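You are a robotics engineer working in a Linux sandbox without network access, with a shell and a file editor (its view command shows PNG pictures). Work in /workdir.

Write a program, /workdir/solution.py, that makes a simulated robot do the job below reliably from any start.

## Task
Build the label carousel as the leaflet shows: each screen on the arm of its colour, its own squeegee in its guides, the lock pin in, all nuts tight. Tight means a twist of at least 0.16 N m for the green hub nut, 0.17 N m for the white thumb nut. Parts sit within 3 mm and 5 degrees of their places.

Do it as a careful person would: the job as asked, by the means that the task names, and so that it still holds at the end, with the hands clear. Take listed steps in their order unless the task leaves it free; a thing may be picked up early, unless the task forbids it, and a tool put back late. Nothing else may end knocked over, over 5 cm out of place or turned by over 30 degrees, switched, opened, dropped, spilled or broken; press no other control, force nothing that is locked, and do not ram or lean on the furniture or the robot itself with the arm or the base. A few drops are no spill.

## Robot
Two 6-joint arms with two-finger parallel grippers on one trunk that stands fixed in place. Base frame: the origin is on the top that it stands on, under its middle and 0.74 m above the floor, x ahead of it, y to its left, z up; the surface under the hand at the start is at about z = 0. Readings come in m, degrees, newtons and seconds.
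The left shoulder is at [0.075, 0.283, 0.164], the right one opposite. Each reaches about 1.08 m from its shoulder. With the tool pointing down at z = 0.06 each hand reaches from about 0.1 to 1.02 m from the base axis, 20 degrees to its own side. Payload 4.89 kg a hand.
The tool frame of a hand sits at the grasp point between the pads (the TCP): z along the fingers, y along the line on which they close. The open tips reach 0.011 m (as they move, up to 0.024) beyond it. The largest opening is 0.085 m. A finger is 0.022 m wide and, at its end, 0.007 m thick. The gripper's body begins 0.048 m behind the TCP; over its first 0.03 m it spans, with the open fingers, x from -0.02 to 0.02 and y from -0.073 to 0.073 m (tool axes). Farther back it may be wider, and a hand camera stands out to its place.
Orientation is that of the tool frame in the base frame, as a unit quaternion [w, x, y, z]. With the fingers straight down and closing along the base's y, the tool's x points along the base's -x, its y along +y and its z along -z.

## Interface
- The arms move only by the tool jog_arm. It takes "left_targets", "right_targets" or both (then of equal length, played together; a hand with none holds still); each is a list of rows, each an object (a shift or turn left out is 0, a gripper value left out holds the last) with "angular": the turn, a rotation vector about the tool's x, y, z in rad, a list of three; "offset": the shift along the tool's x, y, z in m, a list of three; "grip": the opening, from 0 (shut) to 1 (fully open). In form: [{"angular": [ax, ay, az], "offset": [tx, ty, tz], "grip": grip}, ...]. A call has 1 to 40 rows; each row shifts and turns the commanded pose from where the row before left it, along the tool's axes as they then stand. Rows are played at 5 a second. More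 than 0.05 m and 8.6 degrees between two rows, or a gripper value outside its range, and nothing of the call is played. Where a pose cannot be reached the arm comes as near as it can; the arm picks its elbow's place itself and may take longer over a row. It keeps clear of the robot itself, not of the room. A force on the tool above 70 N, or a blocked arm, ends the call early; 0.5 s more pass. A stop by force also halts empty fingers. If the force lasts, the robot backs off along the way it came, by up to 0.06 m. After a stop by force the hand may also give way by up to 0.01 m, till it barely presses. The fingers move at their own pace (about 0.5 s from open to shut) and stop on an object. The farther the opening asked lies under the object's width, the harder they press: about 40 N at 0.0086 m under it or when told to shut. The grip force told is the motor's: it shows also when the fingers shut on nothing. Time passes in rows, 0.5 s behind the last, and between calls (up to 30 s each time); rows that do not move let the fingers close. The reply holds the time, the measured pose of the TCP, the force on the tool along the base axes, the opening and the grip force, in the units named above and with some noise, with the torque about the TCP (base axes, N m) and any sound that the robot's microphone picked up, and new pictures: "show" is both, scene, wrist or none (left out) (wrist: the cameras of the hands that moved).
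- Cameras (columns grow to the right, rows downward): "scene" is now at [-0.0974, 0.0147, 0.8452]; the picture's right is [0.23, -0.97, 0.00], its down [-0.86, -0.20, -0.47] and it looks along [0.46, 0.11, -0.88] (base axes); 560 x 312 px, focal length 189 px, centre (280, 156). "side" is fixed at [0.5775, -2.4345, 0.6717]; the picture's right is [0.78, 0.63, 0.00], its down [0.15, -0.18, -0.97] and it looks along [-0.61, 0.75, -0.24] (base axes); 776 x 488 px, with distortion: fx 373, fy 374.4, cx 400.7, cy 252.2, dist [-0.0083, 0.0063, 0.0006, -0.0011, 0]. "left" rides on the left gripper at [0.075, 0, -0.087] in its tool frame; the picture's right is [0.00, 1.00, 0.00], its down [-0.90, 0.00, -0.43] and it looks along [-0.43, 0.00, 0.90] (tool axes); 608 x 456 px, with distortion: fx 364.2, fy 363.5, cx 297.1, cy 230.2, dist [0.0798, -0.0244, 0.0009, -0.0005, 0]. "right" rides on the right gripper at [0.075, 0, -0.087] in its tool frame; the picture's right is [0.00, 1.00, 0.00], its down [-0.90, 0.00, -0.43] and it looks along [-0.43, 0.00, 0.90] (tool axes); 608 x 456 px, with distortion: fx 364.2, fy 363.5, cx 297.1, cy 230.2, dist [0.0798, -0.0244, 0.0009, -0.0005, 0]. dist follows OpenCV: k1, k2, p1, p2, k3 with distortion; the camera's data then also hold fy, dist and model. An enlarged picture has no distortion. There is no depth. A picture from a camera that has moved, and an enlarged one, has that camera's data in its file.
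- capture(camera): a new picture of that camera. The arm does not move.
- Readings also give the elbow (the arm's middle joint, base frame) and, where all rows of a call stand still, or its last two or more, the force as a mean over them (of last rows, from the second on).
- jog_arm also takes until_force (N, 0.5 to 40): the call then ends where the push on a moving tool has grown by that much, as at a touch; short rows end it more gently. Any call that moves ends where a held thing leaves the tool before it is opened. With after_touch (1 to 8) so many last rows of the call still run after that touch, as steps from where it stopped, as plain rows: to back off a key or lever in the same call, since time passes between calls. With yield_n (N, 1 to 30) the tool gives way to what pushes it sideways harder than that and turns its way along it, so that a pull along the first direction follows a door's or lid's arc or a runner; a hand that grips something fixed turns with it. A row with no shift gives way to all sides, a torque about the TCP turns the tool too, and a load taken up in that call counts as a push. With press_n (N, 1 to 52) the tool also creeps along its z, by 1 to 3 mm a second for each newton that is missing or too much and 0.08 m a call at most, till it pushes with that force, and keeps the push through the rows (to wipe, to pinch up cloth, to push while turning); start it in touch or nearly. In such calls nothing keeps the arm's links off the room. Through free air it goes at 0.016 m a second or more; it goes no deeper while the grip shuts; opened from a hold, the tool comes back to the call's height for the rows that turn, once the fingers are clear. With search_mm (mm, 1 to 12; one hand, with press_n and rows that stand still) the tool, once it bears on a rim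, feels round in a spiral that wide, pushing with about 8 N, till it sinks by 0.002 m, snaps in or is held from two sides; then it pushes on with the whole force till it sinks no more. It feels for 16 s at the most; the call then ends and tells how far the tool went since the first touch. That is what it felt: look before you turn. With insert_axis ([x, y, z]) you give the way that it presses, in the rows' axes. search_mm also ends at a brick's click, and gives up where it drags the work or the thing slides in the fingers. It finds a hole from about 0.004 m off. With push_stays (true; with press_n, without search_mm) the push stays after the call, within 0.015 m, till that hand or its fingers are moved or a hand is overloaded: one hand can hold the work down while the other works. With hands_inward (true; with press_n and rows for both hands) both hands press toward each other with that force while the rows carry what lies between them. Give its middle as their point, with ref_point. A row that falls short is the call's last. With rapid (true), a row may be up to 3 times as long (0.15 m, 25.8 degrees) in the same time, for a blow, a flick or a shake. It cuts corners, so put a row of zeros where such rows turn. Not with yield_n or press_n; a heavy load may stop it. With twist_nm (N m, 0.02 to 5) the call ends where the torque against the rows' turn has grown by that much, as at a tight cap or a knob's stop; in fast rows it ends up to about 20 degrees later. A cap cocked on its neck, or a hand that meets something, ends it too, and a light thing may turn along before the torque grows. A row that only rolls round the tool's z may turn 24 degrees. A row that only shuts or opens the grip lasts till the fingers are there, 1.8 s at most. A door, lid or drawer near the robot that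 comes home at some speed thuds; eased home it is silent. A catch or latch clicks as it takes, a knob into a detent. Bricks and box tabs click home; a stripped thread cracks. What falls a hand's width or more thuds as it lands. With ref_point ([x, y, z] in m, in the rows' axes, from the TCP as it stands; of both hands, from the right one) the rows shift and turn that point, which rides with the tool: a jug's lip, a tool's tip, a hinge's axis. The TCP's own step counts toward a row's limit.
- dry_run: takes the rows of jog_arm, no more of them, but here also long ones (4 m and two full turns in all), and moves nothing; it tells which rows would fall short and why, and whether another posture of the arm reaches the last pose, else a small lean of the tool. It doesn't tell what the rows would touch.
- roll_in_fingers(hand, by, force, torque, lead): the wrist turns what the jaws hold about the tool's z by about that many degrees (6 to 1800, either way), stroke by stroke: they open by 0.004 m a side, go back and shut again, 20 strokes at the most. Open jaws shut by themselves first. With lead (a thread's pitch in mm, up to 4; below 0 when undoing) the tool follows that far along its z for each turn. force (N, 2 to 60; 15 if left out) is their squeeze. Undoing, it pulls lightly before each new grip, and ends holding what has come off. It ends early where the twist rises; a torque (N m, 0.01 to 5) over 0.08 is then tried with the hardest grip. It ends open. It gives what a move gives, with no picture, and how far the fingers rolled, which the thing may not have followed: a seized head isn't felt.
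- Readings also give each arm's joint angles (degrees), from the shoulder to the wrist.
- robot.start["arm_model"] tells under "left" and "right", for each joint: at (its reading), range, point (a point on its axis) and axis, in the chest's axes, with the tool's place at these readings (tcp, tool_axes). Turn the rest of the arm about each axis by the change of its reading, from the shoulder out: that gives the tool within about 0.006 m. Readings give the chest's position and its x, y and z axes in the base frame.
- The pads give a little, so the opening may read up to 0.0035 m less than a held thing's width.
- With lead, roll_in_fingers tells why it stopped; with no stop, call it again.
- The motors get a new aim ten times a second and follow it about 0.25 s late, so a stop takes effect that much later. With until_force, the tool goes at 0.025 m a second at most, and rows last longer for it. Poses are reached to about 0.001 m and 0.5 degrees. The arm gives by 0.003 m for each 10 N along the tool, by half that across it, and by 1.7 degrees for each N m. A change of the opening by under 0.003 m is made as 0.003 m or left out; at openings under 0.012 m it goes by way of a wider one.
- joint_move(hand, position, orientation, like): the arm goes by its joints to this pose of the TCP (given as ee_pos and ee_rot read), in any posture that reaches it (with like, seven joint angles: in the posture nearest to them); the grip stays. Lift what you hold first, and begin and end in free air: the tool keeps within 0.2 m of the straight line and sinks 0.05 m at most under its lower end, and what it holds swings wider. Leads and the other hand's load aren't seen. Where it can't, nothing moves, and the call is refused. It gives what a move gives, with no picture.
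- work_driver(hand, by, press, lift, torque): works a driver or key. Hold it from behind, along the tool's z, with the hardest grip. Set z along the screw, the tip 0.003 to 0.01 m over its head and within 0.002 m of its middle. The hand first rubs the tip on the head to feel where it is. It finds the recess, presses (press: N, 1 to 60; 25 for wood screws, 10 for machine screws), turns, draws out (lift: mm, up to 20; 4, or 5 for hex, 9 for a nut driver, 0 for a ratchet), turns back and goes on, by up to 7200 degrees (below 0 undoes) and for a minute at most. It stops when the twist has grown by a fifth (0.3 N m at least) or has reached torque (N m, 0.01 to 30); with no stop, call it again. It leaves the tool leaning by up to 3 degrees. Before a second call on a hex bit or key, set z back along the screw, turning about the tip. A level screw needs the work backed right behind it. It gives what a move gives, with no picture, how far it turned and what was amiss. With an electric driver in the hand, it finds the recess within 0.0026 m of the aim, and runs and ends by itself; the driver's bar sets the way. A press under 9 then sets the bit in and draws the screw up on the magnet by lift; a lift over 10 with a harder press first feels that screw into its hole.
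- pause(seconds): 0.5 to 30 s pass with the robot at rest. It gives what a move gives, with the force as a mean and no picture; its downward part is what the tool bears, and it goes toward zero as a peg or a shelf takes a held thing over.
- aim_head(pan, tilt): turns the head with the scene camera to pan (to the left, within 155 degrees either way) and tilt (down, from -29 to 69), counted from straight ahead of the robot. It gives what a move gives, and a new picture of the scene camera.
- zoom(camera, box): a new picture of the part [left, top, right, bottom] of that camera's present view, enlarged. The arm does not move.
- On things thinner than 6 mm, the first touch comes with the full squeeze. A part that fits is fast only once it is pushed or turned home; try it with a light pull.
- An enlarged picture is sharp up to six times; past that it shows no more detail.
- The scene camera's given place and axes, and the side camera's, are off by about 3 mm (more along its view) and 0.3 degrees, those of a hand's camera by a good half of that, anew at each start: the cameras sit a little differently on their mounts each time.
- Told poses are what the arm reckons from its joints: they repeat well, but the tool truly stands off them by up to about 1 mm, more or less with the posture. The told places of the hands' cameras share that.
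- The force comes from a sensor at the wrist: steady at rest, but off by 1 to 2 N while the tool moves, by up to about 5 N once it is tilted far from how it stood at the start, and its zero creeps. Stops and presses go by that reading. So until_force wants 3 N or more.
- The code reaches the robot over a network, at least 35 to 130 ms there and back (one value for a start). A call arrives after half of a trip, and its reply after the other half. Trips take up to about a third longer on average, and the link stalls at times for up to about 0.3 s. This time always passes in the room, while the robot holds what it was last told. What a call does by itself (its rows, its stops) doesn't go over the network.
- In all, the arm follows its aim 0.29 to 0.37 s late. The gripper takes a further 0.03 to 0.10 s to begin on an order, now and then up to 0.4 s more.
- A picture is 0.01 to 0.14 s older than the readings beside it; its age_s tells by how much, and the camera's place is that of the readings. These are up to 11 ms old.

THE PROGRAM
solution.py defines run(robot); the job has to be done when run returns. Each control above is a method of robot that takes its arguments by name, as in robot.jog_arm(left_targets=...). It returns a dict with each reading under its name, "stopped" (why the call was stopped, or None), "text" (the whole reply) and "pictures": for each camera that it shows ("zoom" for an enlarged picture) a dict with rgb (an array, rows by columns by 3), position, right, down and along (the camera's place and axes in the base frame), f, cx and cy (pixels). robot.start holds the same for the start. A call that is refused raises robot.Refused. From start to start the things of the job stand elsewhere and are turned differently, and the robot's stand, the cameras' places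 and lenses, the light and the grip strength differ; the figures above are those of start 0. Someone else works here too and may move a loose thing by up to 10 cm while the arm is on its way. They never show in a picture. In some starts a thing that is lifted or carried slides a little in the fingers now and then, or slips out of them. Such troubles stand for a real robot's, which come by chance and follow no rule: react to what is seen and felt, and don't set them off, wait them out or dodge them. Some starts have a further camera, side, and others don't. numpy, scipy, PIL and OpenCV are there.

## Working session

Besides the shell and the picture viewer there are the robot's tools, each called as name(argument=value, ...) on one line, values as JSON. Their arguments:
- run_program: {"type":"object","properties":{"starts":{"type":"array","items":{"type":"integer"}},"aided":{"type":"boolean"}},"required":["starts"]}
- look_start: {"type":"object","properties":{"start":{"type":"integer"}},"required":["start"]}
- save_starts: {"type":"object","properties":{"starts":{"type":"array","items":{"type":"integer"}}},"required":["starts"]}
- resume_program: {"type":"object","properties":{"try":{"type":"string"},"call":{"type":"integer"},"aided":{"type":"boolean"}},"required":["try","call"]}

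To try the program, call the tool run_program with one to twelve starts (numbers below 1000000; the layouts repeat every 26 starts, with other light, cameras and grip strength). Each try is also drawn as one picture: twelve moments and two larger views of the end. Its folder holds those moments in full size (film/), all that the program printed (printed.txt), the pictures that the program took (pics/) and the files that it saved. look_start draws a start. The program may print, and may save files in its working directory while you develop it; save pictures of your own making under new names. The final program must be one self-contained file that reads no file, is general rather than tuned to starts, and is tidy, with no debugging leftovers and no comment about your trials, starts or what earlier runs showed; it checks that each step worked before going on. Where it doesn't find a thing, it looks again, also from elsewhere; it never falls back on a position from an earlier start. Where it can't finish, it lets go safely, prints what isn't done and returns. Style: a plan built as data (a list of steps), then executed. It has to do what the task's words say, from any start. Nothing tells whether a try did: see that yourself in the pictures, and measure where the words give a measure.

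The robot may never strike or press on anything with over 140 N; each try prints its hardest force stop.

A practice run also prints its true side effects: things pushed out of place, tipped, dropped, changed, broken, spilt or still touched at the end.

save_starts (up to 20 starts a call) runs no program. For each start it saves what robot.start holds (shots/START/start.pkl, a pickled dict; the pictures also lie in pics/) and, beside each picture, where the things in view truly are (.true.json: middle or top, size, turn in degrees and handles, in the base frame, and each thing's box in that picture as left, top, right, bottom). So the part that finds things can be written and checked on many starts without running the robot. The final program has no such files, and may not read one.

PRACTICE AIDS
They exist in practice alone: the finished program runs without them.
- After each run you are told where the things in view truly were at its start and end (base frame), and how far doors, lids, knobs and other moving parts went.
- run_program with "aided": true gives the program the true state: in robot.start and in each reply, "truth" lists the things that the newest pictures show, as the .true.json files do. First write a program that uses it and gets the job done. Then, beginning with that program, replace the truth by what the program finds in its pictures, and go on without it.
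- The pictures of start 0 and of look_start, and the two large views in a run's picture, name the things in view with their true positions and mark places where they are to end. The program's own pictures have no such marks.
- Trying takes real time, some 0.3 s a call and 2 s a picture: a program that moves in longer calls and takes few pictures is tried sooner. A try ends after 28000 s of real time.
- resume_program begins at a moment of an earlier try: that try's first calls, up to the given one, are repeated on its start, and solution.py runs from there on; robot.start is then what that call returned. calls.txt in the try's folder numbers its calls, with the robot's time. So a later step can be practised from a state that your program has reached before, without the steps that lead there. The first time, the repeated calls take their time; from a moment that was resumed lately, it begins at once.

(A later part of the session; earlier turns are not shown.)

```bash
cd /workdir && sed -n 275,590p src/70_job.py
```

```text
            raise Trouble(f"the {part.name} has slid too far in the fingers")
        self.measure_host(host, views, seat)
        home = self.target(step) @ spin @ inverse(arm.load_pose)
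        arm.settle(raised(home, step.entry + 3 * MM))
        return home

    def lower(self, arm, home, aim, enough):
        """Lower the load toward a height over home; where it catches higher than enough, let it find its way."""
        for coaxing in ({"yield_n": 2}, {"search_mm": 3}, {"yield_n": 2}, None):
            arm.feel(raised(arm.pose, home[2, 3] + aim - arm.pose[2, 3]), 3 * MM, 5)
            self.note("lower", arm, home)
            self.check_hold(arm)
            if arm.pose[2, 3] - home[2, 3] < enough:
                return
            if coaxing:
                arm.press(8, [{}] * 3, **coaxing)
        arm.glide(raised(arm.pose, ABOVE), 10 * MM)
        raise Trouble(f"the {arm.load.name} does not go down")

    def choose(self, part, options, poses):
        """The best arm and grasp for a part on the carousel at one of some poses, and the tool's pose for that."""
        choices = self.usable(options, poses, self.things(part))
        if not choices:
            raise Trouble(f"the {part.name} cannot be reached")
        _, arm, grasp, pose = min(choices, key=lambda choice: choice[0] + 0.5 * self.parked(choice[1]))
        return arm, grasp, pose @ grasp.tool

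    def push_home(self, part, step):
        """Press a part into its seat with the tips of the shut fingers; tell which arm did it."""
        tips = Grasp(shift(z=part.shape.high[2] + tip_reach(0)) @ POINTING_DOWN, 0)
        seated = raised(level(part.pose), step.seat[2, 3] - part.pose[2, 3])
        arm, _, tool = self.choose(part, [tips], [seated @ spin for spin in turns(0)])
        self.spread(arm, 0)
        self.travel(arm, raised(tool, 18 * MM))
        arm.feel(tool, 3 * MM, 5)
        for force in (15, 30, 40, 50):
            arm.press(force, [{}] * 6)
            self.note("lower", arm, tool)
            if arm.pose[2, 3] - tool[2, 3] < 0.6 * MM and force > 15:
                break
        arm.glide(raised(tool, ABOVE))
        arm.grip(40 * MM)
        return arm

    def free_turn(self, arm, opening):
        """By what angles the empty hand can turn about its axis from where it stands, back and on."""
        angles = np.arange(-35, 36) * 10 * DEG
        postures = arm.joints - np.outer(angles, np.eye(6)[5]) * arm.chain.mirror[1]
        room = self.space(arm, [], opening).clearance(postures)
        blocked = (room < min(0.0, room[35]) - MM) | (np.abs(postures[:, 5]) > 168 * DEG)
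        return angles[blocked & (angles < 0)].max() + 10 * DEG, angles[blocked & (angles > 0)].min() - 10 * DEG

    def run_down(self, arm, seat, pitch):
        """Turn the held nut nearly down its stud, in long strokes of the wrist; the fingers end open round it."""
        opening, askew = arm.grasp.width + 2 * GAP, untwist(arm.load_pose @ arm.grasp.tool)
        nut, height = arm.load, (arm.pose @ arm.load_pose - seat)[2, 3]
        arm.load, askew = None, norm(askew[:2]) > 1.5 * MM or norm(askew[3:5]) > 2.5 * DEG
        for stroke in range(STROKES):
            wanted = 0.0 if askew and stroke == 0 else (height - LOOSE) / pitch * 2 * np.pi
            angle = np.clip(wanted, 0, self.free_turn(arm, opening)[1])
            stopped = arm.spin(angle, pitch, twist_nm=0.12)
            self.note("spin", angle / DEG, stopped, arm.moment, arm.force)
            height -= pitch * angle / (2 * np.pi)
            arm.grip(opening)
            over = shift(*seat[:3, 3] + (height + arm.grasp.tool[2, 3]) * UP)
            if lean_of(arm.pose @ POINTING_DOWN) > DEG:
                arm.glide(over @ turn("z", yaw_of(arm.pose) + np.pi) @ POINTING_DOWN, 5 * MM)
            back, on = self.free_turn(arm, opening)
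            done = stopped or height < LOOSE + 0.1 * pitch or stroke == STROKES - 1
            arm.spin((back + on) / 2 if done else back)
            arm.glide(over @ turn("z", yaw_of(arm.pose) + np.pi) @ POINTING_DOWN)
            if done:
                return
            arm.grip(arm.grasp.width - 6 * MM)
            if not arm.holds():
                arm.grip(arm.opening + 2 * GAP)
                arm.glide(raised(arm.pose, ABOVE), 20 * MM)
                self.lose(nut, "is not on its stud")

    def tighten(self, arm, pitch, torque):
        """Roll the nut between the open fingers until it resists with the torque, and rise; tell whether it did."""
        stops = (arm.roll(720, lead=pitch / MM, torque=torque)["stopped"] or "" for _ in range(4))
        tight = any("torque asked" in stop for stop in stops)
        arm.glide(raised(arm.pose, ABOVE), 20 * MM)
        return tight

    def unscrew(self, way, pitch):
        """Take a nut off its stud again."""
        self.seize(way)
        arm, width = way.arm, way.grasp.width
        for _ in range(3):
            arm.roll(-1800, lead=-pitch / MM, torque=0.5)
            if arm.opening < width + 2 * MM:  # the fingers stay shut on what has come off
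                arm.grip(width - 10 * MM)
                arm.glide(raised(arm.pose, ABOVE), 15 * MM)
                return self.check_hold(arm)
        self.let_go(arm)
        raise Trouble(f"the {way.part.name} does not come off its stud")

    def confirm(self, arm, part, step):
        """Look at a part that has been let go, and count it as mounted if it is in its place."""
        target, others, body, seen = self.target(step), self.things(part), part.shape.solids[0].centre, False
        part.pose = supposed = raised(part.pose, target[2, 3] - part.pose[2, 3])
        elsewhere = self.overlook(round_about(part, yaw_of(arm.pose)), part.outline)
        for view in itertools.chain([arm.look(part.outline)], itertools.islice(elsewhere, 2)):
            found = best_fit([view], part.shape, supposed, PLACED, others=others)
            self.note("placed", found, part, view, target)
            if found.score > 0.6 and found.count > 20:
                seen, part.pose, off = True, found.pose, apply(found.pose, body) - apply(target, body)
                if norm(off[:2]) < 4.5 * MM and abs(off[2]) < 3 * MM and lean_of(found.pose) < 6.5 * DEG:
                    part.pose, part.step = raised(found.pose, -off[2]), step
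                    return
        if not seen:
            self.lose(part, "is not on the carousel")
        raise Trouble(f"the {part.name} does not sit in its place")

    # ---- taking the play out of the carousel

    def bearing(self, *parts):
        """Look from above how some parts lie, and tell how the rotor is turned, which the thumb nuts show."""
        nuts, base = [part for part in self.parts if part.name == "thumb nut"], self.part("base").pose
        above = [level(base) @ turn("z", heading * DEG) @ aimed([0.23 * distance, 0, 0.08], distance, 0, 20 * DEG)
                 for distance in (0.45, 0.35) for heading in (45, -45, 135, -135, 0, 90, -90, 180)]
        for view in self.overlook(above, np.vstack([part.outline for part in (*parts, *nuts)])):
            seen = []
            for part in parts:
                found = best_fit([view], part.shape, part.pose, others=self.things(part))
                if convincing(view, part.shape, found, self.things(part), expected=True):
                    part.pose = found.pose
                    seen.append(part)
            for nut in nuts:
                found = best_fit([view], RIM, nut.pose, others=self.things(nut))
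                if found.score > 0.55 and found.share > 0.4:
                    nut.pose = found.pose
                    seen.append(nut)
            if set(parts) <= set(seen) and len(seen) >= len(parts) + 3:
                seats, places = np.transpose([(complex(*nut.step.seat[:2, 3]), complex(*nut.pose[:2, 3]))
                                              for nut in seen[len(parts):]])
                return np.angle(np.vdot(seats - seats.mean(), places))
        raise Trouble(f"the {parts[0].name} is not to be seen")

    def skew(self, screen):
        """By what angle a screen is off its arm."""
        rotor = self.bearing(screen)
        return wrap(yaw_of(screen.pose) - yaw_of(screen.step.seat) - rotor)

    def straddle(self, part, options, poses):
        """Bring open fingers round a part on the carousel; tell the arm and its grasp."""
        arm, grasp, tool = self.choose(part, options, poses)
        self.spread(arm, grasp.width + 2 * GAP)
        self.travel(arm, raised(tool, 45 * MM))
        found = best_fit([arm.look(part.outline)], part.shape, part.pose, others=self.things(part))
        if found.score > 0.6:
            tool, part.pose = slid(part.pose, found.pose) @ tool, found.pose
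        arm.glide(raised(tool, 25 * MM))
        if arm.feel(tool, 5 * MM, 5):
            arm.glide(raised(tool, ABOVE), 20 * MM)
            raise Trouble(f"the fingers do not get round the {part.name}")
        return arm, grasp

    def straddle_nut(self, nut):
        options = list(filter(upright_grasp, grasps(nut.shape, nut.rest)))
        return self.straddle(nut, options, alike(level(nut.pose), nut.rest))

    def ease(self, nut):
        arm, grasp = self.straddle_nut(nut)
        self.eased.add(nut)
        back, on = self.free_turn(arm, arm.opening)
        ahead = np.clip(back + EASING, 0, on)
        arm.spin(ahead)
        arm.grip(grasp.width - 10 * MM)
        arm.spin(max(back - ahead, -EASING), nut.step.thread[0])
        arm.grip(grasp.width + 2 * GAP)
        arm.glide(raised(arm.pose, ABOVE), 20 * MM)

    def swing(self, screen, angle, pivot):
        """Take a screen by a side wall, and turn it about the point of its arm that lies so far out."""
        poses = [raised(screen.pose, 2 * MM) @ shift(x) for x in (-0.01, 0, 0.012)]
        arm, grasp = self.straddle(screen, wall_grasps(screen), poses)
        arm.grip(grasp.width - 6 * MM)
        motion = screen.pose @ shift(pivot) @ turn("z", angle) @ shift(-pivot) @ inverse(screen.pose)
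        arm.feel(motion @ arm.pose, MM, 12)
        screen.pose = motion @ screen.pose
        arm.grip(grasp.width + 2 * GAP)
        arm.glide(raised(arm.pose, ABOVE), 20 * MM)

    # ---- the skills

    def get_ready(self, step):
        """Find the way about the room, check both cameras and look for the base."""
        self.arms[1].rein(True)  # its shoulder might meet the base's spindle
        if self.room is None:
            self.find_room()
        for arm in self.arms:
            if arm.mount is None:
                self.calibrate(arm)
        self.find_leaflet()
        self.survey(0.44, ["base"])
        self.arms[1].rein(False)

    def set_up(self, step):
        """Leave the base where it stands or, if the carousel cannot be built there, slide it a little."""
        self.next_site = None
        self.empty_hands(self.ghosts())
        self.search(step)
        base = self.part("base")
        base.step = step
        if self.hardship(level(base.pose)) == np.inf:
            self.drag(base, self.better_site(base))
            if self.hardship(level(base.pose)) == np.inf:
                raise Trouble("there is not yet room round the base")

    def slide_on(self, step):
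        arm = self.fetch(step)
        part, home = arm.load, self.line_up(arm, step)
        self.lower(arm, home, step.short or -2 * MM, step.short + 1.8 * MM)
        self.let_go(arm)
        self.confirm(arm, part, step)

    def lock(self, step):
        """Put the pin through the rotor, draw the rotor round by it until it is over the tube, and press it in."""
        self.check_seat(step)
        started = any(lean_of(pin.pose) < 15 * DEG for pin in self.astray(step))
        if not started or self.failures % 3 == 0:
            arm, rotor, base = self.fetch(step), self.part("rotor"), self.part("base")
            pin, home = arm.load, self.line_up(arm, step)
            self.lower(arm, home, 12 * MM, 14 * MM)
            swing = level(rotor.pose) @ turn("z", yaw_of(base.pose) - yaw_of(rotor.pose)) @ inverse(level(rotor.pose))
            arm.glide(shift(*(swing @ home - home)[:3, 3]) @ arm.pose, MM)
            rotor.pose = swing @ rotor.pose
            self.lower(arm, home, step.short, 8.3 * MM)
            self.let_go(arm)
            pin.pose[:2, 3] = self.target(step)[:2, 3]
        pin = self.astray(step)[0]
        self.confirm(self.push_home(pin, step), pin, step)

    def screw_on(self, step):
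        """Start a nut on its stud, run it down and tighten it."""
        arm, (pitch, torque) = self.fetch(step), step.thread
        nut, home = arm.load, self.line_up(arm, step)
        self.lower(arm, home, step.entry - 7 * MM, step.entry - 3.5 * MM)
        nut.pose = seat = self.target(step)
        self.run_down(arm, seat, pitch)
        tight = self.tighten(arm, pitch, torque)
        self.confirm(arm, nut, step)
        if not tight:
            nut.step = None
            raise Trouble(f"the {nut.name} does not become tight")
        host = self.part(step.host)
        host.pose = seat @ inverse(step.seat) @ host.step.seat  # the nut has drawn it level

    def review(self, step):
        """A part that merely lies in its seat may have been shaken out: look at it and, if need be, put it back."""
        for earlier in self.remaining():
            if earlier.part == step.host:
                return earlier.skill(self, earlier)
        part = self.part(step.host)
        earlier, part.step = part.step, None
        self.confirm(min(self.arms, key=self.parked), part, earlier)

    def straighten(self, step):
        """A screen has play on its dowels: if its nut has dragged it round, ease that, swing it back and tighten."""
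        screen = self.part(step.host)
        nut = next(part for part in self.mounted() if part.step.host == step.host)
        for _ in range(4 if self.failures < 3 else 0):
            skew = self.skew(screen)
            if abs(skew) < (0.6 if nut in self.eased else 1.1) * DEG:
                break
            if nut in self.eased:
                self.swing(screen, -1.2 * skew, 50 * MM)
            else:
                self.ease(nut)
        if nut in self.eased:
            if not self.tighten(self.straddle_nut(nut)[0], *nut.step.thread):
                raise Trouble(f"the {nut.name} does not become tight")
            self.eased.remove(nut)

    def centre(self, step):
        """The rotor has play on the lock pin: swing it, by a screen, until it stands in line with the base."""
        screens = [self.part(f"{colour} screen") for colour in COLOURS]
        screen = min(screens, key=lambda screen: min(
            (way[0] for way in self.usable(wall_grasps(screen), [screen.pose], self.things(screen))), default=np.inf))
        for _ in range(3 if self.failures < 3 else 0):
            rotor = self.bearing(screen, self.part("base"))
            angle = wrap(yaw_of(self.part("base").pose) - rotor)
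            self.note("centre", angle / DEG)
            if abs(angle) < 0.5 * DEG:
                break
            self.swing(screen, np.clip(angle, -PLAY, PLAY), 0.0)

    def withdraw(self, step):
        """Leave nothing in the hands, and take both arms away."""
        self.empty_hands([])
        for arm in sorted(self.arms, key=self.parked):
            self.park(arm)

    def attempt(self, step):
        """Carry out a step, and try it again where it goes wrong; tell whether it is done."""
        for self.failures in range(TRIES):
            try:
                step.skill(self, step)
                return True
            except (Trouble, self.arms[0].robot.Refused) as trouble:
                print(f"{describe(step)}: {trouble}")
        return False

    def note(self, *a):
        pass
```

```bash
cd /workdir && cat src/65_carry.py; sed -n 500,543p src/50_scene.py
```

```text
# ---------------------------------------------------------------- taking parts up and laying them down

# How far a part may be from where it is thought to be, along and about x, y and z.
IN_HAND = np.array([2 * MM, 0.3 * MM, 1 * MM, 0.4 * DEG, 2 * DEG, 1 * DEG])
SLID = np.array([6 * MM, 0.5 * MM, 6 * MM, 1 * DEG, 10 * DEG, 5 * DEG])


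class Carrier(Planner):
    """Moves parts about the bench."""

    def outlook(self, arm, pose, part, focus):
        """A pose near the given one from which the camera sees much of a part, most of all round the focus."""
        back = -unit(pose[:3, 0] * [1, 1, 0])
        poses = [shift(*along * back + across * pose[:3, 1] + up * UP) @ pose for along, across, up in (
            (0, 0, 0), (0.04, 0, 0.01), (0.08, 0, 0.02), (0.12, 0, 0.03), (0.04, 0.07, 0.02), (0.04, -0.07, 0.02),
            (-0.04, 0, 0.03), (0, 0.11, 0.03), (0, -0.11, 0.03))]
        free = self.space(arm, self.things()).clear_lines(pose, poses, 6)
        merits = []
        for other in poses:
            view = arm.foresee(other)
            rows = part.shape.edges(apply(inverse(part.pose), view.eye))
            points = apply(part.pose, rows[:, :3])
            near = rows[:, 6] / (1 + (norm(points - focus) / 0.04) ** 2)
            merits.append(near @ view.sees(points, self.things(part)) / (1 + norm(other[:3, 3] - pose[:3, 3]) / 0.25))
        return poses[int(np.argmax(np.where(free, merits / (1 + self.whims(len(poses))), -1)))]

    def remeasure(self, arm, part):
        """Look closely at a loose part; tell how far it is from where it was thought to be."""
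        view, others, before = arm.look(part.outline), self.things(part), part.outline
        found = self.locate(view, part, others)
        if not convincing(view, part.shape, found, others, expected=True):
            self.forget(part, "is not where it was")
        part.pose = found.pose
        return norm(part.outline - before).max()

    def seize(self, way):
        """Look at a part from close by, come down on it and shut the fingers."""
        arm, part, grasp = way.arm, way.part, way.grasp
        part.pose = way.start
        self.spread(arm, grasp.width + 2 * GAP)
        above = backed(part.pose @ grasp.tool, ABOVE, grasp.slant)
        self.travel(arm, self.outlook(arm, above, part, apply(part.pose @ grasp.tool, 15 * MM * UP)))
        if self.remeasure(arm, part) > 8 * MM:
            raise Trouble(f"the {part.name} has moved")
        tool = part.pose @ grasp.tool
        arm.reach(line(arm.pose, above) + line(above, backed(tool, 30 * MM, grasp.slant)))
        if arm.feel(tool, 5 * MM, 6):
            arm.glide(above)
            self.forget_near(part)
            self.forget(part, "is not free to be taken")
        arm.settle(tool)
        arm.grip(grasp.width - 10 * MM)
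        arm.load, arm.load_pose, arm.grasp, arm.offers = part, inverse(arm.pose) @ part.pose, grasp, 0
        self.check_hold(arm)

    def take(self, way):
        self.seize(way)
        arm, aside = way.arm, sidestep(way.part)
        if aside[:2, 3].any():
            arm.feel(aside @ raised(arm.pose, 2 * MM), 4 * MM, 10)
        arm.glide(backed(arm.pose, ABOVE, way.grasp.slant), 15 * MM)
        self.check_hold(arm)

    def forget_near(self, part):
        """Something is in the way: give up what was known of the part's neighbours on the bench."""
        self.parts = [other for other in self.parts if other is part or other.step or other.racked
                      or norm(other.middle - part.middle) > 0.2]

    def check_hold(self, arm):
        """Make sure that the load is still in the hand."""
        if not arm.holds():
            part, arm.load = arm.load, None
            part.pose = arm.pose @ arm.load_pose
            if arm.opening > arm.grasp.width:
                arm.grip(arm.opening + 2 * GAP)
            self.lose(part, "is not in the fingers")

    def measure_load(self, arm, view):
        """Correct where the load is thought to be in the hand; tell whether the picture shows that."""
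        part, pads = arm.load, arm.pose @ shift(z=15 * MM)
        found = fit([view], part.shape, arm.pose @ arm.load_pose, 2.5 * MM, IN_HAND, pads)
        if found.score < 0.85:
            wider = best_fit([view], part.shape, arm.pose @ arm.load_pose, SLID, pads)
            found = wider if wider.score > found.score + 0.08 else found
        self.note("held", found, arm, view)
        if found.score > 0.5:
            arm.load_pose = inverse(arm.pose) @ found.pose
        view.blockers.append((part.shape, arm.pose @ arm.load_pose))
        return found.score > 0.5

    def let_go(self, arm):
        arm.load.pose = arm.pose @ arm.load_pose
        arm.load = None
        arm.grip(arm.grasp.width + 2 * GAP)
        arm.glide(raised(arm.pose, ABOVE), 20 * MM)

    def lay_down(self, arm, goal):
        """Set the load on the bench."""
        part = arm.load
        self.travel(arm, raised(goal @ inverse(arm.load_pose), 45 * MM))
        self.check_hold(arm)
        self.measure_load(arm, arm.look(apply(arm.pose @ arm.load_pose, part.shape.surround)))
        tool = goal @ inverse(arm.load_pose)
        arm.settle(raised(tool, 30 * MM))
        arm.feel(raised(tool, -3 * MM), 3 * MM, 5)
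        self.let_go(arm)
        part.pose = goal
        self.remeasure(arm, part)

    def draw_out(self, part):
        """Set the shut fingers on a part that they cannot get round, and draw it to where they can."""
        way = next(filter(None, (cheapest(self.drawings(part, distance)) for distance in (0.035, 0.07))), None)
        if way is None:
            self.forget(part, "cannot be reached")
        arm, tool, motion = way.arm, way.start @ way.grasp.tool, way.goal @ inverse(way.start)
        self.note("way", way)
        self.spread(arm, 0)
        self.travel(arm, backed(tool, 40 * MM, True))
        if arm.feel(backed(tool, -16 * MM, True), 4 * MM, 4):
            arm.press(6, arm.rows(line(arm.pose, motion @ arm.pose, 3 * MM)))
            part.pose = motion @ part.pose
        arm.glide(backed(arm.pose, ABOVE, True), 20 * MM)
        self.spread(arm, FULL_OPENING)
        self.remeasure(arm, part)

    def set_aside(self, part, goals, suits, ghosts):
        """Move a part to where it can be taken to its goal and stays clear of the ghosts; turn it over if need be."""
        ways = (self.detour(part, rest, goals, suits, ghosts) for rest in (part.rest.then, part.rest) if rest)
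        way = next(filter(None, ways), None)
        if way is None:
            return self.draw_out(part)
        self.note("way", way)
        self.take(way)
        self.lay_down(way.arm, way.goal)

    def place_for(self, arm, poses, obstacles):
        """The pose, of those given, to which the arm can best bring its load; None if there is none."""
        costs = self.table(arm, [arm.grasp], poses, obstacles)[0]
        return poses[costs.argmin()] if np.isfinite(costs.min()) else None

    def empty_hands(self, ghosts):
        """Lay down whatever is held: on a free spot or, a part that cannot stand there, back where it was."""
        for arm in self.arms:
            if arm.load:
                self.check_hold(arm)
                part, obstacles = arm.load, self.things() + ghosts
                goals = (self.place_for(arm, [same for pose in poses for same in alike(pose, part.rest)], obstacles)
                         for poses in self.spots(part.shape, part.rest, obstacles))
                goal = part.pose if part.racked else next((g for g in goals if g is not None), None)
                if goal is None:
                    raise Trouble(f"there is no place to lay the {part.name} down")
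                self.lay_down(arm, goal)
                                                   (0.35, -30, (35, -35, 48, -48)))
                  for heading in headings for side in (0, 180))
        for view in itertools.islice(self.overlook(slants, around(hunch.middle, 0.035)), 1):
            reverse = Part(hunch.name, hunch.pose @ shift(z=20 * MM) @ turn("x", np.pi))
            self.prove(view, [hunch, reverse] + self.second_guesses(view, [hunch]))

    def look_round(self, hunch):
        """Look from several sides at where a squeegee seems to have fallen: it may lean anyhow."""
        self.mirages.append(hunch.middle)
        self.fallen.add(hunch.name)
        shape, others, first = hunch.shape, self.things(), self.random.uniform(0, 360)
        sides = (flat(*hunch.middle[:2], (first + heading) * DEG) @ aimed([0.06, 0, 0.04], distance, 0, lean * DEG)
                 for distance, lean in ((0.3, -15), (0.4, 0)) for heading in (0, 90, 180, 270, 45, 135, 225, 315))
        views = list(itertools.islice(self.overlook(sides, around(hunch.middle, 0.1)), 4))
        poses = tumble(views, shape.halves[1], shape.solids[0].colour, hunch.middle, self.random) if views else []
        proven = []
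        for pose in poses[:12]:
            found = fit(views, shape, pose @ shift(*-shape.centres[1]), spread=TUMBLED, others=others)
            pose = max((found.pose, found.pose @ shift(*2 * shape.centres[1]) @ turn("x", np.pi)),
                       key=lambda pose: blade_shows(views, shape, pose, others) + 0.1 * pose[2, 2])
            part = settled(hunch.name, pose)
            self.note("round", found, part, views)
            borne = self.borne(part, [*others, (TABLE, np.eye(4))])
            if found.score > 0.62 and found.share > 0.33 and borne and self.admits(views[0], part):
                proven.append((found.score, part))
        self.parts += ranked(proven)[:1]

    def inspect(self, arm, view, area):
        """Look for the missing parts in a picture, and enlarge what looks like one to be sure."""
        guesses, hunches = ranked(guess for name in self.missing() for guess in self.guesses(view, name, area)), []
        for _ in range(self.missing().total() + 7):
            guesses = [guess for guess in guesses if self.admits(view, guess)]
            if not guesses or any(merit > 0.7 for merit, _ in hunches):
                break
            group = [guess for guess in guesses if rivals(view, guesses[0], guess)][:6]
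            guesses = [guess for guess in guesses if guess not in group]
            close = arm.look(np.vstack([guess.outline for guess in group]))
            hunches += self.prove(close, (self.second_guesses(close, group) + group)[:6])
        fresh = (hunch for hunch in ranked(hunches) if self.admits(view, hunch)
                 and all(norm(hunch.middle - mirage) > 0.8 * hunch.shape.radius for mirage in self.mirages))
        for hunch in itertools.islice(fresh, 2):
            (self.look_round if hunch.name in SQUEEGEES else self.look_aslant)(hunch)
```

```bash
cd /workdir && cat src/15_kit.py src/20_arm.py
```

```text
# ---------------------------------------------------------------- the kit

# A place for the pads: its point on the resting part, the lowest the tips may go and the width (in mm),
# the hand's heading and its leans from the vertical (in degrees), and how much it is disliked.
Grip = namedtuple("Grip", "x y floor width heading leans cost", defaults=(0, (0, 12, 24, 36), 0.0))
SPARE = 1.0  # a grip that is disliked this much serves only to get a part out of an awkward place
# A way to lie on the bench: the part's pose over a level frame, the height at which it is searched for,
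# how many turns look the same (0: all), where it can be gripped and, if the part cannot be mounted from
# there, the rest into which it is turned next.
Rest = namedtuple("Rest", "pose level symmetry grips then", defaults=(None,))
Kind = namedtuple("Kind", "shape symmetry rests")  # a part is laid out in its first rest; it may fall into the others


def spare(x, y, floor, width, heading=0):
    return Grip(x, y, floor, width, heading, (0, 15, 30, 43, 55), SPARE)


def upright(solids, level, symmetry, grips, spacing=1.5, profile=None):
    return Kind(Shape(solids, spacing * MM, profile), symmetry, [Rest(np.eye(4), level * MM, symmetry, grips)])


def tipped(angle, height):
    """The pose of a part that is turned about its y axis (degrees), with its origin at a height (mm)."""
    return shift(z=height * MM) @ turn("y", angle * DEG)


def toppling(kind, pose, level, symmetry, grips):
    """The kind with a further rest, from which it is turned into its last one."""
    return kind._replace(rests=[*kind.rests, Rest(pose, level * MM, symmetry, grips, kind.rests[-1])])


def on_ledge(rest, height):
    return rest._replace(pose=raised(rest.pose, height), level=rest.level + height)


def washer(radius, colour):
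    solids = [disc(0, 0, radius, 0, 8, colour), disc(0, 0, 6.4, 8, 8), disc(0, 0, 6.4, 0, 0)]
    profile = Shape([disc(0, 0, radius, 0, 8), disc(0, 0, radius, 0, 0, trust=0.7)], MM)
    width = 2 * radius
    lying = upright(solids, 8, 0, [Grip(0, 0, 1.5, width, 0, (0, 12, 24)), spare(0, 0, 1.5, width)], 1, profile)
    on_rim = [spare(4, 0, radius - 8, width), Grip(17.5, 0, radius - 11.5, width, 0, (36, 43), SPARE),
              *(spare(4, y, radius - 4, 8, 90) for y in (-6, 0, 6))]
    return toppling(lying, tipped(90, radius), radius + 4, 1, on_rim)


def knurled_nut(radius, neck, insert, bore, colour):
    solids = [disc(0, 0, neck, 0, 5, colour, 0.3), disc(0, 0, radius - 0.3, 5, 14.1, colour, 0.3),
              disc(0, 0, insert, 15, 15, "brass", 2), disc(0, 0, bore, 15, 15, "dark", 2),
              disc(0, 0, neck, 0, 0, trust=2), disc(0, 0, bore, 0, 0, trust=2)]
    profile = Shape([disc(0, 0, neck, 0, 5), disc(0, 0, neck, 0, 0, trust=0.7),
                     disc(0, 0, radius - 0.3, 5, 14.5), disc(0, 0, radius - 0.3, 5, 5, trust=0.7)], MM)
    width = 2 * radius
    nut = upright(solids, 15, 0, [Grip(0, 0, 4.5, width), spare(0, 0, 2, width)], 1, profile)
    on_rim = [*(spare(x, 0, radius - 10.5, width) for x in (10, 18)),
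              *(spare(7.5, y, radius - 8, 15, 90) for y in (-6, 0, 6))]
    nut = toppling(nut, tipped(90, radius), radius + 4, 1, on_rim)
    return toppling(nut, tipped(180, 15), 13, 0, [spare(x, 0, 1.5, width) for x in (0, 18 - radius)])


def screen(colour):
    """A screen, with its origin where the spindle will be."""
    solids = [box(31, 78, -12, 12, 0, 16, colour), box(78, 87, -42, 42, 0, 16, "wood"),
              box(169, 178, -42, 42, 0, 16, "wood"), box(87, 169, -42, -33, 0, 16, "wood"),
              box(87, 169, 33, 42, 0, 16, "wood"), box(86, 170, -34, 34, 0, 2, trust=0),
              disc(40, 0, 3.35, 16, 16, trust=2), disc(60, 0, 3.35, 16, 16, trust=2)]
    solids += [box(x - 1.5, x + 1.5, side * 22, side * 33, 16, 27, trust=0.3)
               for x in (153.2, 167.8) for side in (-1, 1)]
    grips = [Grip(x, 0, 3, 24, 0, cost=cost) for x, cost in ((63, 0), (55, 0.2), (46, 0.5))]
    grips += [spare(x, 0, 3, 24) for x in (42, 62)] + [spare(116, y, 5, 9) for y in (-37.5, 37.5)]
    grips += [spare(x, y, 5, 9, 90) for x, y in ((82.5, -28), (82.5, 28), (173.5, 0))]
    on_end = toppling(upright(solids, 16, 1, grips, spacing=2), tipped(90, 178), 100, 1, [spare(19, 0, 112, 24)])
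    return toppling(on_end, tipped(185.5, 13), 27, 1, [spare(-x, 0, 4, 24) for x in (45, 63)])


def squeegee(colour):
    """A squeegee stands in its rack; one that has fallen lies on its face, or leans on its head or its end."""
    shape = Shape([box(-2, 2, -25, 25, 30, 44, colour, 0), box(-5, 5, -31.5, 31.5, 8, 54),
                   box(-2, 2, -31.5, 31.5, 0, 8, trust=0)])
    lying = Rest(shift(z=5 * MM) @ turn("y", np.pi / 2), 10 * MM, 1,
                 [Grip(40, 0, 1.5, 63, 0, (45, 54)), *(spare(x, 0, 1.5, 63) for x in (14, 30, 46)),
                  *(spare(27, y, 1.5, 54, 90) for y in (-22, 0, 22))])
    standing = Rest(np.eye(4), 54 * MM, 2, [Grip(0, 0, 33, 63), Grip(0, 0, 38, 10, 90, cost=0.9),
                                            *(spare(0, y, 36, 10, 90) for y in (-28, -16, 16, 28))])
    others = [Rest(pose, level * MM, symmetry, [Grip(-11.5, y, level - 26, width, 0, (55,), SPARE)], lying)
              for pose, level, symmetry, y, width in ((shift(z=54 * MM) @ turn("x", np.pi), 48, 2, 0, 63),
                                                      (shift(z=31.5 * MM) @ turn("x", np.pi / 2), 63, 1, -27, 54))]
    return Kind(shape, 2, [standing, lying, *others])


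COLOURS = ("yellow", "red", "blue", "black")  # the rotor's arms, a quarter turn apart
LOCK = 25.5  # x and y of the lock pin's hole, in the rotor and in the base

BASE = upright(
    [box(-50, 172, -50, 50, 0, 9, "slate", 0.4), box(98, 158, -13, 13, 9, 45.5, "slate", 0.4),
     disc(0, 0, 15, 9, 46, "slate"), disc(0, 0, 6, 46, 79.5), disc(0, 0, 4, 79.5, 93, trust=0.5),
     disc(0, 0, 3, 94.5, 94.5), disc(LOCK, LOCK, 7, 9, 53, "slate"), disc(LOCK, LOCK, 3.4, 53, 53, trust=2),
     disc(108, 0, 3, 45.5, 53), disc(148, 0, 3, 45.5, 53)],
    9, 1, [Grip(110, 0, 20, 26, 0)], spacing=2)
ROTOR = upright(
    [disc(0, 0, 48, 0, 8, "metal", 0.4), disc(0, 0, 12, 8, 20, "metal"), disc(0, 0, 6.25, 20, 20, trust=2),
     disc(LOCK, LOCK, 3.45, 8, 8, "dark", 2)]
    + [quarter_turned(solid, k) for k, colour in enumerate(COLOURS) for solid in (
        box(30, 77, -15, 15, 0, 8, "metal"), box(15, 30, -9, 9, 8, 8, colour), box(66, 75, -13, 13, 8, 8, colour),
        disc(40, 0, 3, 8, 24, trust=0.4), disc(60, 0, 3, 8, 33, trust=0.4))],
    8, 1, [Grip(0, 0, 9.5, 23, 22.5 + 45 * k, (0, 12, 24)) for k in range(4)], spacing=2)
PLATEN = upright([box(-40, 40, -28, 28, 0, 12, "white"), disc(-20, 0, 3.5, 12, 12, trust=2),
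                  disc(20, 0, 3.5, 12, 12, trust=2)],
                 12, 2, [Grip(0, 0, 2, 56), spare(0, 0, 2, 80, 90), *(spare(x, 0, 2, 56) for x in (-26, 0, 26))])
PIN = Kind(
    Shape([disc(0, 0, 5, 4, 9, "orange", 0), disc(0, 0, 7, 0, 16, trust=0.5), disc(0, 0, 7, 0, 0, trust=1.5),
           disc(0, 0, 6, 16, 17, trust=0.5), disc(0, 0, 3, -17, 0, trust=0.6), disc(0, 0, 1.9, -19, -17, trust=0),
           disc(0, 0, 1.9, -19, -19)], MM),
    0, [Rest(shift(z=7 * MM) @ turn("y", -np.pi / 2), 7 * MM, 1,
             [Grip(-12, 0, 1.5, 14, 0, (0, 24, 45, 54)), *(spare(x, 0, 1.5, 14) for x in (-19, -9, 1)),
              *(spare(1, y, 1.5, 36, 90) for y in (-6, 0, 6))])])
PIN = toppling(PIN, tipped(-180, 17), 17, 0, [spare(x, 0, 1.5, 14) for x in (0, -10.5)])
KINDS = {"base": BASE, "rotor": ROTOR, "platen": PLATEN, "lock pin": PIN,
         "bearing ring": washer(16, "brass"), "collar": washer(13, "white"),
         "hub nut": knurled_nut(17, 8, 6.4, 4.25, "green"), "thumb nut": knurled_nut(12, 7, 5.4, 3.25, "white"),
         **{f"{colour} screen": screen(colour) for colour in COLOURS},
         **{f"{colour} squeegee": squeegee(colour) for colour in COLOURS}}

SCREENS = [KINDS[f"{colour} screen"].shape for colour in COLOURS]
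TONGUE = Shape([SCREENS[0].solids[k] for k in (0, 6, 7)], 2 * MM)  # it alone tells one end of a screen from the other
RIM = Shape([disc(0, 0, 11.7, 5, 14.1)], MM)  # what shows of a thumb nut from afar
SQUEEGEES = {f"{colour} squeegee" for colour in COLOURS}
BLADE = np.array(list(itertools.product((-2, 2), range(-28, 29, 4), [3]))) * MM  # on a squeegee's blade
STENCIL = np.array(list(itertools.product(range(100, 149, 3), range(-24, 25, 4), [1]))) * MM  # on a screen's mesh

# The work place, in the frame of the squeegee rack, which is screwed to the bench.
SLOTS = (-51, -17, 17, 51)
RACK = upright([box(x - 5, x + 5, -31.5, 31.5, 28, 60, colour)
                for x, colour in zip(SLOTS, ("red", "black", "yellow", "blue"))], 60, 1, [])
BENCH = (-557 * MM, 290 * MM), (-200 * MM, 600 * MM)  # x and y range in which parts can lie
MAT = (-430 * MM, 90 * MM), (-60 * MM, 540 * MM)  # and in which they may be laid down
TABLE = Shape([box(-1500, 1500, -1500, 1500, -100, 0)])
CLUTTER = Shape([box(-1500, 1500, -1500, 1500, -100, 40)])  # loose parts anywhere stay below this
WALLS = Shape([box(-1500, 500, 617, 900, -100, 1500), box(303, 600, -1500, 900, -100, 1500),
               box(-305, -205, 596, 620, 400, 505)])  # left wall, front wall, light switch
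FIXTURES = [Shape([solid]) for solid in (
    box(-72, 72, -36, 36, 0, 28),  # the rack
    box(-126, -74, 374, 398, 0, 18),  # the pin's stand
    box(-161, -7, -198, -55, 0, 30),  # the neighbouring kit: tubes, starters, feet, box
    box(-220, -166, -600, -192, 0, 60), box(-274, -250, -600, -178, 0, 28), box(-145, 45, -750, -218, 0, 60))]
LEAFLET = Shape([box(0.574 * low, 192, -210, 210, 0, high)  # it slopes back
                 for low, high in itertools.pairwise([*range(0, 106, 13), *range(130, 266, 27)])])
LEAFLET_STAND, OTHER_LEAFLET = flat(94 * MM, 279 * MM), flat(94 * MM, -376 * MM)  # this kit's one stands loose
PAGE, PAGE_SLOPE = Shape([box(0, 300, -210, 210, -1, 0)], 4 * MM), turn("y", -60 * DEG)
# ---------------------------------------------------------------- the arms' geometry

UPPER_ARM, FOREARM, SHOULDER_SIDE, WRIST_SIDE, WRIST_OUT, TOOL = 0.425, 0.392, 0.138, 0.134, 0.1, 0.242
FULL_OPENING = 0.085
# An arm is a row of capsules: three for the shoulder and upper arm, two for the elbow, three for the forearm and
# three for the wrist.  Each has a radius, and is covered by so many balls.  The hand comes after them.
LINK_RADII = np.array([72, 83, 50, 91, 65, 65, 42, 64, 42, 42, 42]) * MM
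LINK_BALLS = [(link, t) for link, count in enumerate((4, 3, 12, 2, 3, 3, 11, 3, 6, 6, 7))
              for t in np.linspace(0, 1, count)]
ELBOW, FOREARMS, WRIST, HAND = 3, 5, 8, 11
FEET, FOOT_RADIUS = np.array([[0.06, -0.42], [0.06, 0.42]]), 0.103
ROBOT_FRAME = [
    *(Shape([disc(x, y, 76, 0, 246), disc(x, y, 95, 23, 87), disc(x, y, FOOT_RADIUS / MM, 33, 74)])
      for x, y in FEET / MM),
    Shape([disc(0, 0, 52, 0, 90), box(-120, 76, -29, 29, 78, 108)]),  # the trunk
    Shape([disc(-13 * k, 0, 28, 108 + 55 * k, 165 + 55 * k) for k in range(12)]  # the slanting mast with the head
          + [box(-190, -50, -70, 70, 770, 920)])]
PARKING = {"left": np.array([80, -3, 24, 21, 90, 0]) * DEG, "right": np.array([-20, -5, 80, 75, 90, -20]) * DEG}
POINTING_DOWN = turn("y", np.pi)
CAMERA = shift(0.075, 0, -0.087) @ turn("y", -25.5 * DEG) @ turn("z", np.pi / 2)  # in the tool's frame


def tip_reach(opening):
    """How far the finger tips reach beyond the TCP; they swing forward as they shut."""
    return np.sqrt(0.0575 ** 2 - (opening / 2 - 0.0055) ** 2) - 0.0333


def finger_shape(opening):
    """The fingers as they block the hand camera's view, in the tool's frame."""
    w, tip = opening / 2 / MM, tip_reach(opening) / MM
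    return Shape([box(-x, x, side * (w + y0), side * (w + y1), tip - z0, tip - z1) for side in (-1, 1)
                  for x, y0, y1, z0, z1 in ((12.2, -1.2, 8.5, 39, -1.2), (9, 7, 15, 45, 5), (16, -1, 35, 60, 38))])


def hand_balls(opening):
    """Rows of centre, radius and wanted clearance that cover the hand, in the tool's frame."""
    opening = min(opening, FULL_OPENING)
    w, tip = opening / 2 / MM, tip_reach(opening) / MM
    half = [(x, w + 3.5, tip - z, 3.7, 0.6) for x in (-7.5, -2.5, 2.5, 7.5) for z in (4, 9, 15, 21, 27, 33)]
    half += [(x, w + y, tip, 0, 0.6) for x in (-11, 0, 11) for y in (0, 7)]
    half += [(x, w + 10, tip - z, 3.8, 1) for x in (-4, 4) for z in range(10, 41, 6)]
    half += [(x, w + y, tip - 49, 9, 3) for x in (-6, 6) for y in (7, 16, 25)]
    half += [(x, w + 25 + t * (36 - w), tip - 49 - t * (tip + 30), 13, 4) for x in (-7, 7) for t in (0.3, 0.65, 1)]
    half += [(0, 20, -68, 22, 4), (0, 30, -88, 22, 4), (-43, 8, -91, 17, 4), (-43, 8, -110, 17, 4)]
    rows = half + [(x, -y, z, r, c) for x, y, z, r, c in half]
    rows += [(0, 0, -118, 42, 4), (0, 0, -145, 40, 4), (52, 0, -115, 10, 4), (82, 0, -99, 24, 4)]
    return np.array(rows) * MM


def load_balls(shape, pose):
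    """The same for a thing that is held at the given pose in the tool's frame."""
    points = apply(pose, shape.skin(np.clip(shape.radius / 4, 6 * MM, 16 * MM)))
    return np.c_[points, np.tile([0, -0.5 * MM], (len(points), 1))]


def segment_distances(points, ends):
    """Distances (poses, segments, points) from points (poses, points, 3) to segments (poses, segments, 2, 3)."""
    start, way = ends[:, :, 0], ends[:, :, 1] - ends[:, :, 0]
    columns, length = points.transpose(0, 2, 1), norm(way)[..., None]
    along = (way @ columns - (way * start).sum(-1)[..., None]) / length
    squared = norm(points)[:, None] ** 2 - 2 * start @ columns + norm(start)[..., None] ** 2
    return np.sqrt(np.abs(squared - along ** 2 + (along - np.clip(along, 0, length)) ** 2))


class Chain:
    """Kinematics of one arm, elbow up and wrist outward.  The right arm mirrors the left."""

    def __init__(self, model, chest):
        foot = np.add(model["point"][0], chest)
        self.mirror = np.array([1.0, np.sign(foot[1]), 1.0])
        self.foot = foot * self.mirror
        self.low, self.high = np.delete(model["range"], 2, axis=0).T * DEG + [[4 * DEG], [-4 * DEG]]
        self.low[[2, 4]] = 14 * DEG, 20 * DEG  # keep away from the stretched elbow and wrist
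        self.high[4] = 160 * DEG
        self.refused = []  # postures that the robot has said it cannot take

    @staticmethod
    def _plane(heading):
        c, s, zero = np.cos(heading), np.sin(heading), np.zeros_like(heading)
        return np.stack([c, s, zero], -1), np.stack([-s, c, zero], -1)

    def forward(self, joints):
        """The capsules' end points (n, 11, 2, 3) and the tool's poses (n, 4, 4)."""
        q = np.atleast_2d(joints).T[..., None]
        out, side = self._plane(-q[0, :, 0])
        upper, fore, pitch = (np.sin(a) * out + np.cos(a) * UP for a in (q[1], q[1] + q[2], q[1] + q[2] - q[3]))
        ahead = np.cross(side, pitch)
        shoulder = self.foot - SHOULDER_SIDE * side
        elbow = shoulder + UPPER_ARM * upper
        bend = elbow + 0.131 * side
        wrist = bend + FOREARM * fore
        knuckle = wrist - 0.127 * side
        centre = knuckle + WRIST_OUT * ahead
        z = -np.sin(q[4]) * pitch - np.cos(q[4]) * side
        x = -np.cos(q[5]) * ahead + np.sin(q[5]) * np.cross(z, ahead)
        links = np.stack([self.foot - 0.04 * side, shoulder, shoulder - 0.005 * upper, shoulder + 0.045 * upper,
                          shoulder + 0.08 * upper, elbow - 0.08 * upper,
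                          elbow - 0.034 * upper - 0.012 * side, elbow - 0.032 * upper - 0.012 * side,
                          elbow, bend - 0.008 * side, bend - 0.008 * side, bend - 0.008 * side + 0.065 * fore,
                          bend + 0.08 * fore, wrist - 0.08 * fore, wrist - 0.065 * fore, wrist, wrist, knuckle,
                          knuckle - 0.02 * ahead, centre, centre - 0.02 * z, centre + 0.09 * z], 1)
        tools = np.tile(np.eye(4), (len(z), 1, 1))
        x, z = x * self.mirror, z * self.mirror
        tools[:, :3] = np.stack([x, np.cross(z, x), z, centre * self.mirror + TOOL * z], -1)
        return (links * self.mirror).reshape(len(z), -1, 2, 3), tools

    def solve(self, tools):
        """Joint angles (n, 6) for tool poses; not a number where there are none."""
        tools = np.reshape(tools, (-1, 4, 4))
        x, z = tools[:, :3, 0] * self.mirror, tools[:, :3, 2] * self.mirror
        centre = tools[:, :3, 3] * self.mirror - TOOL * z - self.foot
        with np.errstate(invalid="ignore"):
            heading = np.arctan2(centre[:, 1], centre[:, 0]) + np.arcsin(WRIST_SIDE / norm(centre[:, :2]))
            out, side = self._plane(heading)
            pitch = np.arctan2(-(z * out).sum(1), -z[:, 2])
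            ahead = np.cos(pitch)[:, None] * out - np.sin(pitch)[:, None] * UP
            wrist = centre - WRIST_OUT * ahead
            r, h = (wrist * out).sum(1), wrist[:, 2]
            elbow = np.arccos((r * r + h * h - UPPER_ARM ** 2 - FOREARM ** 2) / (2 * UPPER_ARM * FOREARM))
            lift = np.arctan2(r, h) - np.arctan2(FOREARM * np.sin(elbow), UPPER_ARM + FOREARM * np.cos(elbow))
            swing = np.arccos(-(z * side).sum(1))
        roll = np.arctan2((np.cross(ahead, x) * z).sum(1), -(ahead * x).sum(1))
        return np.c_[-wrap(heading), lift, elbow, lift + elbow - pitch, swing, roll]

    def margin(self, joints):
        """By what angle postures lie within the joints' ranges, with the wrist well ahead of the foot."""
        q = np.atleast_2d(joints)
        ahead = (UPPER_ARM * np.sin(q[:, 1]) + FOREARM * np.sin(q[:, 1] + q[:, 2])
                 + WRIST_OUT * np.cos(q[:, 1] + q[:, 2] - q[:, 3]))
        refused = [np.abs((q - posture) * [1, 1, 1, 0.6, 0.6, 0.2]).max(1) - 5 * DEG for posture in self.refused]
        return np.column_stack([q - self.low, self.high - q, (ahead - 0.06) / UPPER_ARM, *refused]).min(1)


# ---------------------------------------------------------------- clearance and paths

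PLENTY = 0.04  # clearance beyond which nothing is measured
LINK_CLEARANCE = 8 * MM


class Space:
    """Where one arm can go, with a given hand, among (shape, pose) obstacles and the other arm."""

    def __init__(self, chain, hand, obstacles, other_arm):
        self.chain, self.hand, self.other_arm = chain, hand, other_arm
        self.obstacles = [(shape, inverse(pose), apply(pose, shape.corners)) for shape, pose in obstacles]
        self.link, self.along = (np.array(column) for column in zip(*LINK_BALLS))
        self.radii = np.r_[LINK_RADII[self.link] + LINK_CLEARANCE, hand[:, 3] + hand[:, 4]]
        # The shoulder swings low over the bench, and cannot get past a tall thing there.
        self.swings = np.linspace(PARKING["left"][0], -np.pi, 66)
        shoulders = chain.forward(np.c_[self.swings, np.zeros((66, 5))])[0][:, 1, 0]
        gaps = [shape.distance(apply(back, shoulders)) for shape, back, corners in self.obstacles
                if 0.065 < corners[:, 2].max() < 0.15 and shape not in (*ROBOT_FRAME, CLUTTER)]
        gaps = np.min([*gaps, np.ones(66)], axis=0) - LINK_RADII[1] - LINK_CLEARANCE / 2
        self.passage = np.minimum.accumulate(gaps)

    def clearance(self, joints, berth=0.0):
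        """Clearance to spare in each posture; the hand keeps a further berth from everything."""
        joints = np.atleast_2d(joints)
        passage = np.interp(-joints[:, 0], -self.swings, self.passage)
        spare = np.nan_to_num(np.minimum(self.chain.margin(joints) * UPPER_ARM, passage), nan=-1.0)
        allowed = np.flatnonzero(spare > -PLENTY)
        for first in range(0, len(allowed), 100):
            batch = allowed[first:first + 100]
            spare[batch] = np.minimum(spare[batch], self._clearance(joints[batch], berth))
        return spare

    def _clearance(self, joints, berth):
        links, tools = self.chain.forward(joints)
        t = self.along[:, None]
        points = np.concatenate([links[:, self.link, 0] * (1 - t) + links[:, self.link, 1] * t,
                                 self.hand[:, :3] @ tools[:, :3, :3].transpose(0, 2, 1) + tools[:, None, :3, 3]], 1)
        link = np.r_[self.link, np.full(len(self.hand), HAND)]
        radii = self.radii + berth * (link == HAND)
        spare = np.full(points.shape[:2], PLENTY)
        centres = np.ascontiguousarray(np.moveaxis(points, 2, 0))
        low, high = centres - radii - PLENTY, centres + radii + PLENTY
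        for shape, back, corners in self.obstacles:
            near = (link >= ELBOW) | (shape not in (*ROBOT_FRAME, CLUTTER))
            for axis in range(3):
                near = near & (low[axis] < corners[:, axis].max()) & (high[axis] > corners[:, axis].min())
            if near.any():
                gaps = shape.distance(apply(back, points[near])) - np.broadcast_to(radii, near.shape)[near]
                spare[near] = np.minimum(spare[near], gaps)
        ends, thickness = self.other_arm
        for first, others, sizes in ((0, ends[None], thickness + 15 * MM),
                                     (WRIST + 1, links[:, :FOREARMS], LINK_RADII[:FOREARMS]),
                                     (HAND, links[:, FOREARMS:WRIST], LINK_RADII[FOREARMS:WRIST] - 4 * MM)):
            chosen = link >= first
            gaps = (segment_distances(points[:, chosen], others) - sizes[:, None]).min(1) - self.radii[chosen]
            spare[:, chosen] = np.minimum(spare[:, chosen], gaps - 6 * MM * (link[chosen] == HAND))
        return spare.min(1)

    def clear_lines(self, starts, ends, count, least=0.0):
        """Which straight moves of the tool keep more than the least clearance at so many points."""
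        starts, ends = np.broadcast_arrays(np.reshape(starts, (-1, 4, 4)), np.reshape(ends, (-1, 4, 4)))
        first = self.chain.solve(starts)
        clear = self.clearance(first) > least
        for t in np.linspace(1, 0, count, endpoint=False):
            if clear.any():
                joints = self.chain.solve(starts[clear] * (1 - t) + ends[clear] * t)
                clear[clear] = (np.abs(joints - first[clear]).max(1) < 70 * DEG) & (self.clearance(joints) > least)
        return clear


class Roadmap:
    """Ways through a space on which the hand keeps a berth, and the clearance stays over the least."""

    def __init__(self, space, berth, least=0.0):
        self.space, self.berth, self.least = space, berth, least

    def passable(self, a, b):
        """Whether the joints can go straight from a to b."""
        count = int(np.abs((b - a) * [1, 1, 1, 0.6, 0.6, 0.3]).max() / (0.35 * DEG + 2 * self.berth)) + 2
        between = np.linspace(a, b, count)
        return all((self.space.clearance(part, self.berth) > self.least).all() for part in (between[2::5], between))

    def path(self, start, goal):
        """Postures that lead from start to goal by straight moves of the joints, or None."""
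        if self.passable(start, goal):
            return [start, goal]
        random = np.random.default_rng(0)
        trees = [[(start, None)], [(goal, None)]]
        low = np.maximum(np.minimum(start, goal) - 50 * DEG, self.space.chain.low)
        high = np.minimum(np.maximum(start, goal) + 50 * DEG, self.space.chain.high)
        for attempt in range(400):
            here, there = trees[attempt % 2], trees[1 - attempt % 2]
            aim = random.uniform(low, high)
            if not self._grow(here, aim, 1):
                continue
            if self._grow(there, here[-1][0], 20) and np.allclose(there[-1][0], here[-1][0]):
                return self._shorten(self._branch(trees[0])[::-1] + self._branch(trees[1])[1:])
        return None

    def _grow(self, tree, aim, strides):
        """Extend a search tree from its nearest node toward aim; tell whether it grew."""
        node, size = int(np.argmin([norm(q - aim) for q, _ in tree])), len(tree)
        for _ in range(strides):
            q = tree[node][0]
            further = q + (aim - q) * min(1.0, 30 * DEG / max(norm(aim - q), 1e-9))
            if not self.passable(q, further):
                break
            tree.append((further, node))
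            node = len(tree) - 1
            if np.allclose(further, aim):
                break
        return len(tree) > size

    @staticmethod
    def _branch(tree):
        postures, node = [], len(tree) - 1
        while node is not None:
            posture, node = tree[node]
            postures.append(posture)
        return postures

    def _shorten(self, postures):
        kept, i = [postures[0]], 0
        while i < len(postures) - 1:
            i = next(j for j in range(len(postures) - 1, i, -1)
                     if j == i + 1 or self.passable(postures[i], postures[j]))
            kept.append(postures[i])
        return kept
```

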